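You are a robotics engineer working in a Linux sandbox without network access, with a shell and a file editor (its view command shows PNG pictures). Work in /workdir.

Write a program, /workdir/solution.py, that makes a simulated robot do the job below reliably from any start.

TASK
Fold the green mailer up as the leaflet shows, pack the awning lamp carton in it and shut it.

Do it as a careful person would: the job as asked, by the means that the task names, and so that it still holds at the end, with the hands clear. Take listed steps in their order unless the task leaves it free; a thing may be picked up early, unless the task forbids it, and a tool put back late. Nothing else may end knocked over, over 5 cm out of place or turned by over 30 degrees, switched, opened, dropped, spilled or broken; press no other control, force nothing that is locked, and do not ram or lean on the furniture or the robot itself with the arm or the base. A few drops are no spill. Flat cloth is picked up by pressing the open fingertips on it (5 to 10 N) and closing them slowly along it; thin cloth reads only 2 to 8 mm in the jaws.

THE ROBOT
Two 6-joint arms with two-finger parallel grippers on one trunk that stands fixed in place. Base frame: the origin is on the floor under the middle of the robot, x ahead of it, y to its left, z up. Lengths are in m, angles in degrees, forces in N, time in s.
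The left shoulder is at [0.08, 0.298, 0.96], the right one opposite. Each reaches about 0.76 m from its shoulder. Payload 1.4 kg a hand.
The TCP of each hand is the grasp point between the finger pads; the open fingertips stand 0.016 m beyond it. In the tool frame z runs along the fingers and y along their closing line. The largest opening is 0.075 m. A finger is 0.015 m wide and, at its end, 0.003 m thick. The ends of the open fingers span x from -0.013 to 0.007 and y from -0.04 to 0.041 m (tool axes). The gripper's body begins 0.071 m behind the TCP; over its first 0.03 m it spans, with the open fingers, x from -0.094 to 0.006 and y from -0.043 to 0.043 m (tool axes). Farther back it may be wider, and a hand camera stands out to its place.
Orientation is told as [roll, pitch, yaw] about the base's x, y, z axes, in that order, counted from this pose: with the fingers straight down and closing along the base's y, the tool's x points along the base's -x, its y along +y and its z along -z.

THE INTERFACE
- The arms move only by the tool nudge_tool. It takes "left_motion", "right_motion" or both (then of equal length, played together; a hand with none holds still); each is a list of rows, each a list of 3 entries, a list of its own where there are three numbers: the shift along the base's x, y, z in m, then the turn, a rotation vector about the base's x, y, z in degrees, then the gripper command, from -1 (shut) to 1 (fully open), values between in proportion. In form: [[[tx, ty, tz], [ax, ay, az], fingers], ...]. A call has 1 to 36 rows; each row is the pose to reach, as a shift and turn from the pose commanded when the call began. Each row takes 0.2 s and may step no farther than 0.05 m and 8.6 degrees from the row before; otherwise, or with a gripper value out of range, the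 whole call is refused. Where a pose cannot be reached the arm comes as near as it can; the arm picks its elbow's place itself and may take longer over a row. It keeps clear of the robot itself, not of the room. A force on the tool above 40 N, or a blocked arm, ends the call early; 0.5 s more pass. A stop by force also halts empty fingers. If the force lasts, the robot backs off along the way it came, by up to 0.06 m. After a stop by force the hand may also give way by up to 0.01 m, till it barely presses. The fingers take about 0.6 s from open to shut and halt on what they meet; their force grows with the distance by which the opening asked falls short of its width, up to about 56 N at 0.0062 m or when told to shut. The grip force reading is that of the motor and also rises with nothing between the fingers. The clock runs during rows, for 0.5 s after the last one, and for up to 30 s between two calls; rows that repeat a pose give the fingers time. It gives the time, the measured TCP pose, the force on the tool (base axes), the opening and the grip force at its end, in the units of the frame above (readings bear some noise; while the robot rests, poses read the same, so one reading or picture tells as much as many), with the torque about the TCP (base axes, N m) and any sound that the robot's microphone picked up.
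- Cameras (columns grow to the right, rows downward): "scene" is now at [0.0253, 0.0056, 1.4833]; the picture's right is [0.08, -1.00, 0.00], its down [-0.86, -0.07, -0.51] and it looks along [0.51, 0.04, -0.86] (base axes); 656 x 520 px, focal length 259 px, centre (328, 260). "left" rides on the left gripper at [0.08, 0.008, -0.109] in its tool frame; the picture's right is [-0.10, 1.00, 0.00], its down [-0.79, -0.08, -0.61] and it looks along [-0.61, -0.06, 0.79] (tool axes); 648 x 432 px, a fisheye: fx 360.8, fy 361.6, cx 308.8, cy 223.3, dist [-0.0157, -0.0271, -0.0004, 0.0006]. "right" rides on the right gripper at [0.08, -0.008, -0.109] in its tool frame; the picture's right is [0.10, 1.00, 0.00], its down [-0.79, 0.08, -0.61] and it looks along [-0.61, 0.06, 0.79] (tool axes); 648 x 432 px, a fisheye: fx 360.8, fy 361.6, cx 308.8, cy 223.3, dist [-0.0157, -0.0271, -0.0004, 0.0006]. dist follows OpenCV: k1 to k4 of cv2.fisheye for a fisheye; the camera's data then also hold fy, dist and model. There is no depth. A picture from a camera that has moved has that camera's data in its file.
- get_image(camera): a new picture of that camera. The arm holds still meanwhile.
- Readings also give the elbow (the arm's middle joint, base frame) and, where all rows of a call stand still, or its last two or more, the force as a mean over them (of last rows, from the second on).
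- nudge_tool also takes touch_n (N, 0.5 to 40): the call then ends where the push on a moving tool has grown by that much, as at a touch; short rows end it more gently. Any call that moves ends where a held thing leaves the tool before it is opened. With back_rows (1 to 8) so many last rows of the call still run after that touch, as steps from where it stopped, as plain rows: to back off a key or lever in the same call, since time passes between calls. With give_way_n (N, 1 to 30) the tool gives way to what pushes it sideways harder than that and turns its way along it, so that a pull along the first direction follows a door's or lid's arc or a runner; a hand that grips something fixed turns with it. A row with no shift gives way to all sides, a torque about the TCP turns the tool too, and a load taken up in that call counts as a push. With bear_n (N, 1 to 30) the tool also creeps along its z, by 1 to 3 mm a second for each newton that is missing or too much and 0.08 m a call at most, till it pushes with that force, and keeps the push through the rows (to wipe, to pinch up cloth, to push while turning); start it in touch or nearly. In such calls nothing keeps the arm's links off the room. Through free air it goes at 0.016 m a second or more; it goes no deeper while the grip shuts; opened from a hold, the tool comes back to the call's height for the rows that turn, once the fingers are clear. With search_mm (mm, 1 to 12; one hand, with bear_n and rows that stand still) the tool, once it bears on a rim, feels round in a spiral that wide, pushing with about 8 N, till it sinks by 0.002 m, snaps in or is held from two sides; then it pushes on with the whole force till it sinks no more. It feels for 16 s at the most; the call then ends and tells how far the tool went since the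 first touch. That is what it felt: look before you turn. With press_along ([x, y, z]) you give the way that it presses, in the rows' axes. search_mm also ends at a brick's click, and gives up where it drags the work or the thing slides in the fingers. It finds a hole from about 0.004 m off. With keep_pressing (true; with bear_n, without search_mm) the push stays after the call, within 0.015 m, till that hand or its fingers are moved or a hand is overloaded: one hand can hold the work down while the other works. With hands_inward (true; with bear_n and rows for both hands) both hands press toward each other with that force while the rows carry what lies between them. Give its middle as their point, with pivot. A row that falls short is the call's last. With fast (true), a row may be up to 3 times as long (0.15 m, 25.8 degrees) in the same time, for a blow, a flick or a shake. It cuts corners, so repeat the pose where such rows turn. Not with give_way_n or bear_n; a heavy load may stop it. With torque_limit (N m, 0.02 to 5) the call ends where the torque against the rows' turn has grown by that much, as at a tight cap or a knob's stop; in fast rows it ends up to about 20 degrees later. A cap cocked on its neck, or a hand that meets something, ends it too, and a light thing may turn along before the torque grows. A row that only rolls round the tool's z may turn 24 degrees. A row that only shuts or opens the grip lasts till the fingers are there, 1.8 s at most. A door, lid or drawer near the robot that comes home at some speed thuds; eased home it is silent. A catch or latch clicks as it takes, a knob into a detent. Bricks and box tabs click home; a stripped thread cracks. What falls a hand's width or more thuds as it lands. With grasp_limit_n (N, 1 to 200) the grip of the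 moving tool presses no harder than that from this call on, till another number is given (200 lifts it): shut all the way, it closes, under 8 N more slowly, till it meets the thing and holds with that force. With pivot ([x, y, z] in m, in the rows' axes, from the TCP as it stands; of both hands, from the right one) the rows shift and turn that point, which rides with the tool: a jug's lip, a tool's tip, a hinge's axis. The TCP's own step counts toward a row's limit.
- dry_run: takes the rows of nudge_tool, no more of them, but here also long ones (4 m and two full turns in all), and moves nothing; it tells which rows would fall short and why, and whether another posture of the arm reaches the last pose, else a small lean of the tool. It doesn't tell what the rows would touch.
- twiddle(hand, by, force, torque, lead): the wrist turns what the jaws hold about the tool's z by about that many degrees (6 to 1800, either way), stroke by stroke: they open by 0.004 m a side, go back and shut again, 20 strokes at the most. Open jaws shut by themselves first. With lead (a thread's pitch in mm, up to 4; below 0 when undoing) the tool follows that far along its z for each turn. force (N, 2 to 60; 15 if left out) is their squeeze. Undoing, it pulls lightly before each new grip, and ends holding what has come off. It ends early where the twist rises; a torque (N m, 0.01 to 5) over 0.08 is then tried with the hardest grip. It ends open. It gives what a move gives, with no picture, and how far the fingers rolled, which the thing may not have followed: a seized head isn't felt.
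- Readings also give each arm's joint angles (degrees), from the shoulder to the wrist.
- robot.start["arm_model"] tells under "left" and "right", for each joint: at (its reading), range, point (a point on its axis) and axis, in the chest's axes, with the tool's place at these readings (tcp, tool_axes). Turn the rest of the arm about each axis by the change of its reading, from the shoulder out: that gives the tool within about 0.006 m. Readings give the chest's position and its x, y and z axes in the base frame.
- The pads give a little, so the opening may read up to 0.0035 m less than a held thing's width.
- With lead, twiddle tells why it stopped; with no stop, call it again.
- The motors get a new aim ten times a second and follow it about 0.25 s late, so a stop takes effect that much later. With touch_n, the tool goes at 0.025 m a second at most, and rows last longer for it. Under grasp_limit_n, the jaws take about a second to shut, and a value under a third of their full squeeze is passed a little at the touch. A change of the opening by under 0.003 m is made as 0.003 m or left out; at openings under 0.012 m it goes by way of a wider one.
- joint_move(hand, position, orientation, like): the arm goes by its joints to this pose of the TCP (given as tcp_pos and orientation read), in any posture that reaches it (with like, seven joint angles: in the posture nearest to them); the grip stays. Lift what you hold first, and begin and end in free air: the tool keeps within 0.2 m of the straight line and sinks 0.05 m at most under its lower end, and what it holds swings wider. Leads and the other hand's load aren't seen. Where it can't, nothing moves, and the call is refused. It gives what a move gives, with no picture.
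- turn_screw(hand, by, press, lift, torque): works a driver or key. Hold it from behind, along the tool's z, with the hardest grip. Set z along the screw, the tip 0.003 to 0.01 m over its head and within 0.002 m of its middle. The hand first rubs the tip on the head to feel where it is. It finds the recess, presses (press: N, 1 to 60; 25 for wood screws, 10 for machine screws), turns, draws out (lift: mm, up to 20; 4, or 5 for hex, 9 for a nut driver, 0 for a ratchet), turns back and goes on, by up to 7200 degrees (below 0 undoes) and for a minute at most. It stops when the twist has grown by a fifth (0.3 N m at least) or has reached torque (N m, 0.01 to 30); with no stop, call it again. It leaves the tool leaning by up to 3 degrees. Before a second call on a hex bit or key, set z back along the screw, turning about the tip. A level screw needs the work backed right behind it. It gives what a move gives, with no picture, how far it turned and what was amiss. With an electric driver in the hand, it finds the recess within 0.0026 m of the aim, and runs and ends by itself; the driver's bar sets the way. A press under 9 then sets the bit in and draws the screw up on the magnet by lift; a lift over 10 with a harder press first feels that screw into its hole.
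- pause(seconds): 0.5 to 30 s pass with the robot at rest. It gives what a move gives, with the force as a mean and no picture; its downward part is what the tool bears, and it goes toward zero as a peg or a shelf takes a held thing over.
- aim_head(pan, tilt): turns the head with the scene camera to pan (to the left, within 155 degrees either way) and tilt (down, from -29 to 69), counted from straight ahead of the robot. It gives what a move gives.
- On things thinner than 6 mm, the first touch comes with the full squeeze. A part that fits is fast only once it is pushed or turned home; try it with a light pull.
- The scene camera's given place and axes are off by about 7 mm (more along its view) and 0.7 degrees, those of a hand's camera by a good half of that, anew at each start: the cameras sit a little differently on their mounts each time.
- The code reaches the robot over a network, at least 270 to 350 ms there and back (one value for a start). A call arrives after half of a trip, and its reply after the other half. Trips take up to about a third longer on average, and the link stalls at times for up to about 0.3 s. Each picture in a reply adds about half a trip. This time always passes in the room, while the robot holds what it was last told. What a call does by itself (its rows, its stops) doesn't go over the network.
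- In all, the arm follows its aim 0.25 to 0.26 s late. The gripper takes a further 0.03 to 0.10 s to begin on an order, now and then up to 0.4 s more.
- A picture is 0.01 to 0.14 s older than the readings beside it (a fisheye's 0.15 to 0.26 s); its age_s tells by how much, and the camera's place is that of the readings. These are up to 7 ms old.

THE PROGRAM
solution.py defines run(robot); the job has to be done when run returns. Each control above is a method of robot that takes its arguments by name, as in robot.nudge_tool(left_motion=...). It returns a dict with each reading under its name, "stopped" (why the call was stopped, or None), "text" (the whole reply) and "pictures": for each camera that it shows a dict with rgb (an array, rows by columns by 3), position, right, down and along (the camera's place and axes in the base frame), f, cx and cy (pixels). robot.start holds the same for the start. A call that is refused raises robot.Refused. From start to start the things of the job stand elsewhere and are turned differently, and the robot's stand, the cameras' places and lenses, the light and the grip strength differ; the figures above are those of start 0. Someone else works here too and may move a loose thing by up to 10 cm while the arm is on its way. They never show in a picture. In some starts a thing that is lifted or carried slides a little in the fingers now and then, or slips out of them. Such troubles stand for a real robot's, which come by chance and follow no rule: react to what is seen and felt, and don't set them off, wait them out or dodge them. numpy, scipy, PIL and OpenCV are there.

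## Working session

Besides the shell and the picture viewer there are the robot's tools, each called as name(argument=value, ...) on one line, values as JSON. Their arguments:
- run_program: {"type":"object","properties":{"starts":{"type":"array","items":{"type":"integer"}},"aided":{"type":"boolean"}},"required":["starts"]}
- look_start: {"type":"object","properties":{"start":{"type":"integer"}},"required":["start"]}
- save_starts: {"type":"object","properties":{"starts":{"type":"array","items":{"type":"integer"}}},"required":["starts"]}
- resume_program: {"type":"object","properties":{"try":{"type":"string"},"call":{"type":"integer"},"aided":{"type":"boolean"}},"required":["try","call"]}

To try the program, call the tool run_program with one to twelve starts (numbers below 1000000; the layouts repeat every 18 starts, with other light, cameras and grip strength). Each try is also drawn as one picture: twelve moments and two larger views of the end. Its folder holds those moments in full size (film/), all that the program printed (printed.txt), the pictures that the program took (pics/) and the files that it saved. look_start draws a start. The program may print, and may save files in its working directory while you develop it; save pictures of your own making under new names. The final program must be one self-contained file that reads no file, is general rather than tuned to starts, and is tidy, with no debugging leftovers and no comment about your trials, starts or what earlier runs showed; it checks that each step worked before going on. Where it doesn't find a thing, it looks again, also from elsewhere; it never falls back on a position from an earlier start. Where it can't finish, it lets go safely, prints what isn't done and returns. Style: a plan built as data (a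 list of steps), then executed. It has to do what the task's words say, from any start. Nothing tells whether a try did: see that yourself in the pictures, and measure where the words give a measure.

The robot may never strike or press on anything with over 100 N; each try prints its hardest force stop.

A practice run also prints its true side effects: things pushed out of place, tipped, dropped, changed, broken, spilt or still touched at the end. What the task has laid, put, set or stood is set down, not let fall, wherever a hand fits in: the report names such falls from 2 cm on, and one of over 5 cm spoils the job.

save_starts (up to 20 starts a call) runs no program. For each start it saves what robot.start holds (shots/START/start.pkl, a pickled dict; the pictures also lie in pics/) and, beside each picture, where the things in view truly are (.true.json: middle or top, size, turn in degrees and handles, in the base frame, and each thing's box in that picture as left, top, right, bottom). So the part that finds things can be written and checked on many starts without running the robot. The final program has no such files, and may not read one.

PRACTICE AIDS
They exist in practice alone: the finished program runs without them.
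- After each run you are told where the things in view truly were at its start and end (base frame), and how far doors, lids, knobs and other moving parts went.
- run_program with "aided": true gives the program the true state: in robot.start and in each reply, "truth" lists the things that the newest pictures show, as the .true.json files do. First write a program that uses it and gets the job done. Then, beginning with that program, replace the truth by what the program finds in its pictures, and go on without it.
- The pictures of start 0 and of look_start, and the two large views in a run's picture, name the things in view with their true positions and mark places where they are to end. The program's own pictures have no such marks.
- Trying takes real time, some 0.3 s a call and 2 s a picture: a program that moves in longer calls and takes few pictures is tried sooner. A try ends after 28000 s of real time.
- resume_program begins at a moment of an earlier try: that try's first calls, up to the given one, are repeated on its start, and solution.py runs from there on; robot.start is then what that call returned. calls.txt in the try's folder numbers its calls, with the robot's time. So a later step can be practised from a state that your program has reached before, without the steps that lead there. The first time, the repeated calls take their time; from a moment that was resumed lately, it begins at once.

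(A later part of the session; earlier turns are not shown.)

```bash
cd /workdir; ls; wc -l src/*.py exp/*.py sim/*.py tools/*
```

```text
exp
out
pics
runs
shots
sim
solution.py
src
start0
tools
    36 src/body.py
    35 src/cam.py
   128 src/fit.py
   133 src/kin.py
    67 src/model.py
   125 src/motion.py
    48 src/mount.py
    33 exp/basic.py
    34 exp/e1.py
    27 exp/e2.py
    31 exp/e3.py
    33 exp/e4.py
    48 exp/e5.py
    39 exp/e6.py
    61 exp/e7.py
    44 exp/e8.py
    31 exp/e9.py
     1 exp/fs.py
   113 exp/hands.py
    74 exp/job.py
    25 exp/m1.py
    21 exp/m1p.py
     4 exp/r1.py
   480 exp/steps.py
    21 exp/x1.py
    10 exp/x2.py
     7 exp/x3.py
    15 exp/x4.py
    13 sim/run.py
   179 sim/world.py
     2 tools/build.sh
     3 tools/bx.sh
    29 tools/dev.py
    17 tools/fake.py
    10 tools/lg.py
     2 tools/lg.sh
    16 tools/mont.py
    46 tools/t_clear.py
    15 tools/t_col.py
    22 tools/t_fit.py
    14 tools/t_force.py
    14 tools/t_layouts.py
    13 tools/t_lean.py
    19 tools/t_mount.py
    20 tools/t_outline.py
    13 tools/t_probe.py
  2171 total
```

```bash
cd /workdir; cat exp/steps.py
```

```text
def crease(name, angles={}):
    """A panel's crease in the mailer's frame: a point on it, and its direction."""
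    parent, point, axis, _ = PANELS[name]
    M = fold(angles)[parent]
    return apply(M, vec(*point, CARD / 2)), M[:3, :3] @ vec(*axis, 0)


def steps(a, b, size):
    return np.linspace(a, b, int(np.ceil(abs(b - a) / size)) + 1)[1:]


def along(w, distance):
    return w.but(shift=distance * w.T[:3, 2])


def slack(w):
    return w.but(push=(0, 0, 0), twist=(0, 0, 0))


def place_at(x, y, yaw):
    return pose(rz(np.radians(yaw)), (x, y, 0.74))


def rim_planes(outline):
    corners = cv2.convexHull(np.float32(outline))[:, 0].astype(float)
    edges = np.roll(corners, -1, 0) - corners
    normals = edges[:, ::-1] * (1, -1) / np.linalg.norm(edges, axis=1, keepdims=True)
    return normals, np.sum(normals * corners, 1)


RIMS = {name: rim_planes(panel[3]) for name, panel in PANELS.items()}


def beside(name, points):
    """How far outside a panel's rim points of the flat blank lie; below 0 on the panel."""
    return (points[:, :2] @ RIMS[name][0].T - RIMS[name][1]).max(1)


def card_clearance(placed, points):
    """How far points lie from the nearest panel."""
    local = {name: apply(inverse(M), points) for name, M in placed.items()}
    return np.min([np.hypot(np.maximum(beside(name, p), 0), p[:, 2] - CARD / 2) for name, p in local.items()], 0) - CARD / 2


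def room(job, arm, w, placed=None, whole=False):
    """How much room an arm has at a way: to its joints' limits, the robot's body, the table, the other arm and the card."""
    q, turning = solve(arm.side, job.box @ w.T)
    centres, other = balls(arm.side, q, w.opening), job.other(arm)
    counted = whole | (BALL_SPREAD[:, 1] == 0)
    found = [min(turning, 1.35 - abs(q[4])) * 0.15, body_clearance(arm.side, centres), (centres[:, 2] - BALL_RADIUS - job.box[2, 3])[counted].min(),
             arm_clearance(centres, balls(other.side, other.want + other.offset, other.opening))]
    if placed:
        found.append((card_clearance(placed, apply(inverse(job.box), centres)) - BALL_RADIUS)[counted].min())
    return min(found)


def first_with_room(job, arm, options, make, need=0.01):
    """The first option whose ways leave the arm room enough, else the one that leaves most.
    `make` gives an option's ways, each with the crease angles that have changed by then."""
    rooms = []
    for option in options:
        rooms.append(min(room(job, arm, w, fold({**job.angle, **angles})) for w, angles in make(option)))
        if rooms[-1] >= need:
            break
    if max(rooms) < need or len(rooms) > 1: print('   option', int(np.argmax(rooms)), 'of', len(options), round(max(rooms), 3))
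    return options[int(np.argmax(rooms))]


def by_joints(job, arm, a, b):
    """Ways from one way to another with the tool's place going straight and the wrist's joints turning evenly."""
    qa, qb = (solve(arm.side, job.box @ w.T)[0] for w in (a, b))
    count = int(max(gap(a.T, b.T)[0] / 0.045, np.abs(qb - qa).max() / 0.135)) + 1
    return [Way(pose(job.box[:3, :3].T @ forward(arm.side, qa + t * (qb - qa))[:3, :3], a.toward(b, t).T[:3, 3]),
                a.toward(b, t).opening) for t in np.arange(1, count + 1) / count]


def travel(job, arm, goal):
    """Takes the hand through free air, by the shortest of some detours that keeps it clear of everything."""
    here, placed = slack(job.now(arm)), fold(job.angle)

    def lifted(w, height, shift):
        return w.but(shift=UP * max(0, height - w.T[2, 3]) + shift)

    shifts = [vec(0, 0, 0), -0.05 * AWAY, 0.07 * arm.out - 0.03 * AWAY, 0.04 * AWAY]
    routes = [[here, lifted(here, h, a), lifted(goal, h, b), goal] for h in (0.08, 0.12, 0.16, 0.2, 0.25) for a in shifts for b in shifts]
    routes.sort(key=lambda r: sum(gap(a.T, b.T)[0] for a, b in zip(r, r[1:])))
    ends = [(w.T[:3, 3], room(job, arm, w, placed, True)) for w in (here, goal)]
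    best, most = None, -np.inf
    for route in routes:
        path, spare = [w for a, b in zip(route, route[1:]) for w in by_joints(job, arm, a, b)], 0.0
        for w in path:
            need = min([0.025] + [free - 0.002 + 0.15 * np.linalg.norm(w.T[:3, 3] - p) for p, free in ends])
            spare = min(spare, room(job, arm, w, placed, True) - need)
            if spare <= most:
                break
        if spare > most:
            best, most = path, spare
        if most == 0:
            break
    if most < 0 or min(f for _, f in ends) < 0.005: print('   travel spare', round(most, 3), [round(f, 3) for _, f in ends])
    job.go(arm, *best, step=0.047, degrees=8.2)


def park(job, arm):
    job.refresh()
    travel(job, arm, way(vec(0.3, -0.46 * MIRROR[arm.side], 0.95), leaning(vec(-1, 0, 0), 0, vec(-1, 0, 0)), OPEN).carried(inverse(job.box)))


def pry(job, arm, name, root, out, length, camera, slants=range(0, 41, 4)):
    """Starts a flat panel: one finger holds its root down, the other lifts its end by friction."""
    def at(r, z, lean, opening, push=(0, 0, 0)):
        a = np.radians(slant)
        return way(root + r * out + (z + 0.006 * abs(np.sin(a))) * UP, leaning(out, lean, camera) @ ry(-a), opening, -out, push=push)

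    def extremes(option):
        nonlocal slant
        slant = option
        return [(at(start, z, lean, OPEN), {}) for z, lean in ((0, 2), (0.06, 2), (0.0, -40), (0.04, -40))]

    start, slant = length + 0.007 - OPEN, 0
    slant = first_with_room(job, arm, slants, extremes)
    travel(job, arm, at(start, 0.05, 2, OPEN))
    job.look(arm)
    job.go(arm, at(start, 0.02, 2, OPEN), step=0.02)
    job.look(arm)
    down = at(start, 0.003, 2, OPEN, -14 * UP)
    job.go(arm, at(start, 0.008, 2, OPEN), slack(down), down.but(push=-5 * UP), down.but(push=-10 * UP), down, down, step=0.005)
    job.go(arm, *[down.but(opening=length - 0.002)] * 3, grip=200)
    width = arm.opening
    start += (OPEN - width) / 2
    tilted = [at(start, 0.003 + 0.0025 * np.sin(np.radians(a)), -a, width, -14 * UP).but(opening=0) for a in np.linspace(0, 40, 11)]
    job.go(arm, *tilted, grip=6)
    job.show('tilted')
    job.go(arm, at(start, 0.008, -40, width).but(opening=OPEN), at(start, 0.04, -40, width).but(opening=OPEN), at(start, 0.07, -10, OPEN), grip=200)
    job.show('pried ' + name)


def hold(job, arm, spot, postures, force=10, opening=0, ahead={}):
    """Presses the floor down with the fingertips; a posture is (bearing of the camera from the robot's side outward, lean)."""
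    def make(posture):
        a = np.radians(posture[0])
        camera = np.sin(a) * arm.out - np.cos(a) * AWAY
        return way(spot + 0.004 * UP, leaning(camera, posture[1], camera), opening)

    w = make(first_with_room(job, arm, postures, lambda p: [(make(p), ahead), (make(p).but(shift=0.08 * UP), {})]))
    force = min(force, 0.055 / give(job, arm, w, UP))
    print('   force', round(force, 1))
    travel(job, arm, w.but(shift=0.09 * UP, opening=OPEN))
    job.look(arm)
    job.go(arm, w.but(shift=0.09 * UP), w.but(shift=0.09 * UP), w.but(shift=0.016 * UP, pace=0.025), w.but(pace=GENTLE), *[w.but(push=-f * force * UP) for f in (0.1, 0.3, 0.6, 1)])
    job.show('holds')


def let_go(job, arm):
    here = job.now(arm)
    job.go(arm, here.but(push=0.5 * here.push), slack(here), slack(here).but(shift=0.03 * UP), slack(here).but(shift=0.12 * UP))


def spring(name, angle):
    """The moment with which a crease pushes back when it is first folded to an angle."""
    length = {"front": 0.21, "back": 0.21, "lid": 0.19, "flap": 0.185, "ear": 0.058, "outer": 0.133, "wing": 0.12, "inner": 0.127}
    return STIFFNESS * length[name.split()[-1]] * np.radians(angle - 0.62 * max(0, angle - 15))


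STIFFNESS = 1.1
FINGER_PROFILE = np.array([(-0.07, -0.094, 0.027), (-0.055, -0.075, 0.025), (-0.033, -0.045, 0.016), (-0.0111, -0.026, 0.0073), (0.016, -0.0076, 0.0025)])
SHUT_FINGERS = np.array([(x, side * np.interp(z, *FINGER_PROFILE[:, [0, 2]].T), z - TIP) for z in np.linspace(-0.07, 0.016, 44)
                         for x in np.linspace(np.interp(z, *FINGER_PROFILE[:, :2].T), 0.006, 9) for side in (-1, 1)])


def behind(names, angles, point, R):
    """Where the tip of shut fingers is when they touch panels from outside, as near to a point of the first as can be."""
    placed = fold(angles)
    tip, normal = apply(placed[names[0]], point), placed[names[0]][:3, 2]
    sunk = 0.0
    for name in names:
        points = apply(inverse(placed[name]), tip + SHUT_FINGERS @ R.T)
        sunk = max([sunk, *points[beside(name, points) < 0, 2]])
    return tip - sunk * normal, normal


def settle(job, arm, most=8):
    """Pushes harder or softer, by as much as the hand has stopped short of its way or gone beyond it."""
    here = job.now(arm)
    if not here.push.any():
        return
    direction = job.box[:3, :3] @ unit(here.push)
    J = jacobian(arm.side, arm.joints + arm.offset)[:3]
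    short = (arm.wanted().T - arm.measured())[:3, 3] @ direction
    more = np.clip(short / (direction @ (J / JOINT_STIFFNESS) @ J.T @ direction), 0, most)
    print('   settle', round(short * 1000, 1), 'mm', np.linalg.norm(here.push).round(1), '+', more.round(1), 'N')
    if short > 0.002:
        job.go(arm, *[here.but(push=here.push + t * more * unit(here.push)) for t in (0.5, 1, 1)])


def sweep(job, arm, name, near, far, postures, to, also=(), holds=()):
    """Shut fingers get behind a panel and fold it. They touch at `near`, or toward `far` while the table is in the way."""
    job.refresh()
    pivot, axis = crease(name, job.angle)

    def at(angle, R, loaded=True):
        for t in np.linspace(0, 1, 13):
            tip, normal = behind((name, *also), {**job.angle, name: angle}, vec(*near, 0) * (1 - t) + t * vec(*far, 0), R)
            if tip[2] >= 0.005:
                break
        lever = max(np.cross(tip - pivot, normal) @ axis, 0.035)
        return way(np.maximum(tip, (-1, -1, 0.004)), R, 0, push=loaded * normal * spring(name, angle) / lever)

    start = job.angle[name]
    M = fold(job.angle)[name]
    outward = M[:3, :3] @ unit(vec(*far, 0) - vec(*near, 0))
    flat = M[2, 2] > 0.85
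    aside = unit(outward * (1, 1, 0)) if flat else unit(0.6 * outward - M[:3, 2] * (1, 1, 0))
    k = first_with_room(job, arm, range(len(postures)), lambda k: [w for R in [postures[k]] for w in (
        (at(start, R).but(shift=0.018 * aside), {}), (at(start, R).but(shift=0.018 * aside + 0.05 * UP), {}),
        (at(80, R), {name: 80}), (at(to, R), {name: to}))], need=0.005)
    R = postures[k]
    under = at(start, R, False)
    travel(job, arm, under.but(shift=0.018 * aside + 0.05 * UP))
    job.look(arm)
    path = [at(a, R) for a in steps(start, to, 7)]
    approach = [under.but(shift=a * aside + b * UP, pace=c) for a, b, c in ((0.018, 0.015, STEADY), (0.013, 0.003, GENTLE), (0, 0, 0.006))]
    if flat:
        low = under.but(shift=-0.002 * UP)
        approach = [approach[0], low.but(shift=0.015 * aside, pace=GENTLE), low.but(shift=0.015 * aside, push=-1.5 * UP), low.but(push=-UP - aside, pace=0.005)]
    job.go(arm, *approach, *path[:3], step=0.015)
    job.show('started')
    approach, path = [], path[3:]
    job.go(arm, *approach, *path, path[-1], step=0.015)
    job.show('sweep ' + name)
    settle(job, arm)
    job.show('swept ' + name)
    for seconds in holds:
        job.go(arm, *[at(a, R, False) for a in steps(to, 50, 20)], step=0.02)
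        job.show('eased')
        job.go(arm, *[at(a, R) for a in steps(50, to, 15)], path[-1], step=0.02)
        for _ in range(seconds // 30): job.note(job.robot.pause(seconds=30))
        job.show(f'held {seconds}')
    rest = 0.59 * (min(to, 140) - 15) - 10
    free = at(rest, R, False)
    job.go(arm, *[at(a, R, False) for a in steps(to, rest, 25)], along(free, -0.03).but(shift=0.01 * UP), along(free, -0.04).but(shift=0.06 * UP), step=0.02)
    job.show('left')


def slanted(R, slants):
    return [R @ ry(-np.radians(a)) for a in slants]


def on_ear(name, angles, d):
    """The point on an ear's top edge at a distance from its crease."""
    side, end = name.split()[:2]
    return apply(fold(angles)[name], vec(MIRROR[side] * (EAR_U + d), (0.1272 - 0.07 * d) * (1 if end == "back" else -1), CARD / 2))


def raise_back(job, arm, stay):
    """The far finger pushes the back wall up by its ear's top edge; to stay, the near finger lands on the front ear."""
    job.refresh()
    name = arm.side + " back ear"
    pivot, axis = crease("back")

    def at(wall, posture, loaded=True, opening=OPEN):
        angles = {**job.angle, "back": wall}
        tip = on_ear(name, angles, 0.032)
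        R = rx(np.radians(posture[1])) @ leaning(arm.out, posture[0], arm.out)
        push = unit(np.cross(axis, tip - pivot) * 0.5 / 0.068 - fold(angles)["back"][:3, 1])
        push *= loaded * (spring("back", wall) + 0.03) / (np.cross(tip - pivot, push) @ axis)
        return way(tip, R, opening, AWAY, push=push)

    start = job.angle["back"]
    posture = first_with_room(job, arm, [(a, b) for b in (0, 8, 16) for a in (10, 20, 30)], lambda p: [
        (at(start, p).but(shift=0.015 * AWAY), {}), (at(start, p).but(shift=0.015 * AWAY + 0.05 * UP), {}),
        (at(70, p), {"back": 70}), (at(90, p), {"back": 90})])
    first = at(start, posture, False)
    clear = fold(job.angle)["back"][:3, 1] * 0.012
    travel(job, arm, first.but(shift=clear + 0.05 * UP))
    job.look(arm)
    path = [at(a, posture) for a in steps(start, 94, 6)]
    job.go(arm, first.but(shift=clear + 0.02 * UP), first.but(shift=clear), first, *path, path[-1], step=0.015)
    job.show('wall up')
    if callable(stay): stay(); stay=False
    if not stay:
        job.go(arm, *[at(a, posture, False) for a in steps(90, 30, 15)], at(30, posture, False).but(shift=0.07 * UP))
        job.show('left')
        return
    R = leaning(arm.out, posture[0], arm.out)
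    middle = (on_ear(name, {**job.angle, "back": 90}, 0.032) + on_ear(arm.side + " front ear", {**job.angle, "front": 90}, 0.032)) / 2
    down = way(middle, R, 0.064, push=-12 * UP)
    job.go(arm, path[-1].but(push=path[-1].push - 3 * UP), down.but(opening=0.07, push=-8 * UP), down, down, grip=200)
    job.show('on ears')


def ear_hold(name, angles, slant, opening):
    """A hand about a back ear, its fingers slanting from the ear's length toward the wall's top."""
    M, s = fold(angles)[name], MIRROR[name.split()[0]]
    a = np.radians(slant)
    R = M[:3, :3] @ aim(vec(-s * np.cos(a), -np.sin(a), 0), vec(s * np.sin(a), -np.cos(a), 0))
    return way(apply(M, vec(s * (EAR_U + 0.04), HALF_V + 0.03, CARD / 2)) + 0.008 * R[:, 2], R, opening)


def drag(job, arm, goal):
    job.refresh()
    name = arm.side + " back ear"
    slant = first_with_room(job, arm, range(36, -1, -4), lambda g: [(along(ear_hold(name, job.angle, g, 0.04), -d), {}) for d in (0, 0.06)])
    travel(job, arm, along(ear_hold(name, job.angle, slant, OPEN), -0.06))
    job.look(arm)
    around = ear_hold(name, job.angle, slant, 0.04)
    held = around.but(opening=0)
    job.go(arm, along(around, -0.04), around, held, held, held, step=0.02, grip=30)
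    job.show('pinched')
    held = held.carried(inverse(job.box) @ goal)
    job.go(arm, held, step=0.015, degrees=4)
    job.go(arm, held.but(opening=0.04), held.but(opening=0.04), along(held, -0.06).but(opening=0.04), grip=200)
    job.refresh()
    job.show('dragged')


def roll(job, arm):
    """One finger rolls the inner wall over the ears and down while the other stays outside; then they squeeze it home."""
    job.refresh()
    outer, top, inner = (f"{arm.side} {n}" for n in ("outer", "top", "inner"))
    s, v = MIRROR[arm.side], -0.03
    a0, t0, i0 = (job.angle[n] for n in (outer, top, inner))

    def at(turned, slant, loaded=True):
        rise = min(90.0, turned - t0 - i0)
        share = (turned - rise - t0 - i0) / (180 - t0 - i0)
        M = fold({outer: rise, top: t0 + share * (90 - t0), inner: i0 + share * (90 - i0)})[inner]
        tip = apply(M, vec(s * (INNER_U + 0.042), v, 0)) + arm.out * np.interp(turned, (90, 180), (0.0025, 0))
        lean = np.interp(turned, (165, 205), (35, 0))
        opening = 0.06 if turned < 170 else min(0.06, (HALF_U + CARD / 2 - s * tip[0]) / np.cos(np.radians(lean)))
        push = M[:3, 2] * np.interp(turned, (60, 130, 270), (0.8, 1.5, 3)) * loaded
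        if turned > 180:
            push = push * (0, 0, 1) - 0.5 * UP
        return way(tip, leaning(arm.out, lean, -AWAY) @ ry(-np.radians(slant)), opening, -arm.out, push=push)

    start = a0 + t0 + i0
    slant = first_with_room(job, arm, range(6, 31, 4), lambda g: [(at(a, g), {outer: min(90, a - t0 - i0), top: 90 * (a > 170), inner: 90 * (a > 170)}) for a in (start, 170, 205, 270)])
    first = at(start, slant, False)
    travel(job, arm, first.but(shift=0.03 * arm.out + 0.01 * UP))
    job.look(arm)
    job.go(arm, first.but(shift=0.02 * arm.out), first, *[at(a, slant) for a in steps(start, 180, 7)], step=0.015, grip=20)
    job.show('over')
    job.go(arm, *[at(a, slant) for a in steps(180, 225, 6)], step=0.015)
    job.show('half')
    job.go(arm, *[at(a, slant) for a in steps(225, 270, 6)], *[at(270, slant).but(opening=0)] * 3, step=0.015)
    job.show('squeezed')
    done = at(270, slant, False)
    done = done.but(opening=0.035)
    job.go(arm, done, done, done.but(shift=0.07 * UP), grip=200)
    job.show('rolled')


def stand_back(job, arm):
    """Pinches a back ear, turns the back wall up by it and stays there."""
    job.refresh()
    name, start = arm.side + " back ear", dict(job.angle)

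    def angles(t):
        return {**start, "back": (1 - t) * start["back"] + t * 91, name: start[name] + min(1, 2 * t) * (98 - start[name])}

    slant = first_with_room(job, arm, range(56, 19, -4), lambda g: [
        (along(ear_hold(name, start, g, 0.04), -0.06), {}), (ear_hold(name, start, g, 0.04), {}), (ear_hold(name, angles(1), g, 0), angles(1))], need=0.005)
    around = ear_hold(name, start, slant, 0.036)
    travel(job, arm, along(around, -0.06))
    job.look(arm)
    held = around.but(opening=0)
    job.go(arm, along(around, -0.04), around, held, held, held, step=0.02, grip=200)
    job.show('pinched')
    path = []
    for t in np.linspace(0, 1, 11)[1:]:
        w = ear_hold(name, angles(t), slant, 0)
        path.append(w.but(push=-8 * t * t * UP, twist=RIGHT * spring("back", angles(t)["back"]) * t))
    job.go(arm, *path, path[-1], step=0.015)
    job.show('stands')


def unpinch(job, arm):
    here = slack(job.now(arm))
    job.go(arm, here, here.but(opening=0.03), here.but(opening=0.03), along(here, -0.06).but(opening=0.03, shift=0.02 * UP), grip=200)
    job.show('let go')


def give(job, arm, w, direction):
    """How far the soft joints let the tool yield for each newton from a direction."""
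    J = jacobian(arm.side, solve(arm.side, job.box @ w.T)[0])[:3]
    return np.linalg.norm((J / JOINT_STIFFNESS) @ J.T @ job.box[:3, :3] @ direction)


def lift_lid(job, arm, to=105):
    """The lower finger slides under a lid wing like a spatula and takes lid and back wall up by the wing's root."""
    job.refresh()
    name, s, start = arm.side + " wing", MIRROR[arm.side], dict(job.angle)
    pivot, axis = crease("back")

    def angles(wall):
        return {**start, "back": wall, "lid": start["lid"] + 0.22 * wall, name: 22}

    def at(wall, slant, loaded=1.0):
        M, turned = fold(angles(wall))["lid"], wall + angles(wall)["lid"]
        R = rz(-s * np.radians(np.interp(turned, (20, 90), (slant, -5)))) @ leaning(arm.out, np.interp(turned, (30, 100), (67, 58)), -AWAY)
        R = R @ rz(-s * np.radians(max(0, 0.68 * (turned - 25))))
        tip = apply(M, vec(s * (WING_U + 0.006), 0.185, -np.interp(turned, (0, 60), (-0.002, 0.004))))
        return way(tip, R, 0.06, -M[:3, 2], push=loaded * M[:3, 2] * (spring("back", wall) + 0.04) / 0.11)

    slant = first_with_room(job, arm, range(0, 31, 5), lambda g: [(at(0, g).but(shift=0.065 * arm.out + 0.03 * UP), {}), *[
        (at(a, g).but(shift=0.01 * UP), {"back": 0}) for a in (0, 30, 60, to)]], need=0.005)
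    print('   posture', slant, [np.degrees(solve(arm.side, job.box @ at(a, slant).T)[0]).round().astype(int).tolist() for a in (0, 45, to)])
    under = at(0, slant, 0)
    outside = under.but(shift=0.065 * arm.out)
    travel(job, arm, outside.but(shift=0.06 * UP))
    job.look(arm)
    job.go(arm, outside.but(shift=0.012 * UP), outside.but(pace=GENTLE), outside.but(push=-1.5 * UP), step=STEADY)
    job.show('landed')
    job.go(arm, outside.but(push=-1.5 * UP - arm.out), under.but(push=-1.0 * UP - 1.0 * arm.out), step=0.008)
    job.show('under')
    job.go(arm, *[at(a, slant) for a in steps(0, 50, 5)], step=STEADY)
    job.show('50')
    job.go(arm, *[at(a, slant) for a in steps(50, to, 5)], step=STEADY)
    job.show('lifted')
    job.go(arm, *[at(a, slant, 0) for a in steps(to, 45, 8)], at(45, slant, 0).but(shift=0.08 * arm.out), step=0.025)
    job.show('left')


def fold_back(job, arm, to, wait=0, leave=False):
    """Shut fingers get behind the back wall's top and take it over."""
    job.refresh()
    s, start = MIRROR[arm.side], dict(job.angle)

    def at(wall, R, loaded=True):
        tip, normal = behind(("back", "lid"), {**start, "back": wall}, vec(s * 0.07, LID_V - 0.006, 0), R)
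        return way(np.maximum(tip, (-1, -1, 0.004)), R, 0, push=loaded * normal * spring("back", wall) / 0.05)

    def entry(R):
        w = at(start["back"], R, False)
        return w.but(shift=0.075 * AWAY - (w.T[2, 3] - 0.022) * UP)

    postures = [R for lean in (52, 45) for R in slanted(leaning(arm.out, lean, -AWAY), range(0, 41, 4))]
    R = postures[first_with_room(job, arm, range(len(postures)), lambda k: [
        (w, {"back": 0}) for w in (entry(postures[k]).but(shift=0.03 * UP), at(90, postures[k]), at(to, postures[k]).but(shift=0.02 * UP))], need=0.005)]
    travel(job, arm, entry(R).but(shift=0.07 * arm.out + 0.02 * UP))
    job.look(arm)
    job.go(arm, entry(R), step=STEADY)
    job.show('under')
    job.go(arm, at(75, R), *[at(a, R) for a in steps(75, 95, 6)], step=STEADY)
    job.show('95')
    job.go(arm, *[at(a, R) for a in steps(95, 135, 6)], step=STEADY)
    job.show('135')
    if leave:
        settle(job, arm, 3)
        job.show('settled')
        helper = job.other(arm)
        here = job.now(helper)
        job.go(helper, here.but(push=0.5 * here.push), slack(here), slack(here).but(shift=0.012 * UP),
               slack(here).but(shift=0.03 * UP + 0.06 * helper.out), slack(here).but(shift=0.06 * UP + 0.22 * helper.out))
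        job.show('holder gone')
    job.go(arm, *[at(a, R) for a in steps(135, to, 5)], step=STEADY)
    job.show('down')
    for _ in range(2):
        settle(job, arm, 4)
        job.show('settled')
    if wait:
        job.note(job.robot.pause(seconds=wait))
        job.show('waited')
    job.go(arm, *[at(a, R, False) for a in steps(to, 70, 10)], step=STEADY)
    job.go(arm, along(job.now(arm), -0.1))
    job.show('left')


def slide(job, arm, goal, spot=vec(0, 0, 0)):
    """Two fingertips press on the floor and slide the mailer over the table."""
    hold(job, arm, spot, [(b, l) for l in (5, 15, 25) for b in (0, 30, 60)], 6, OPEN)
    here = job.now(arm)
    there = here.carried(inverse(job.box) @ goal)
    pull = 3 * unit((there.T - here.T)[:3, 3])
    job.go(arm, here.but(push=here.push + pull), there.but(push=here.push + pull), there, step=0.01)
    job.show('slid')
    let_go(job, arm)
    job.refresh()
```

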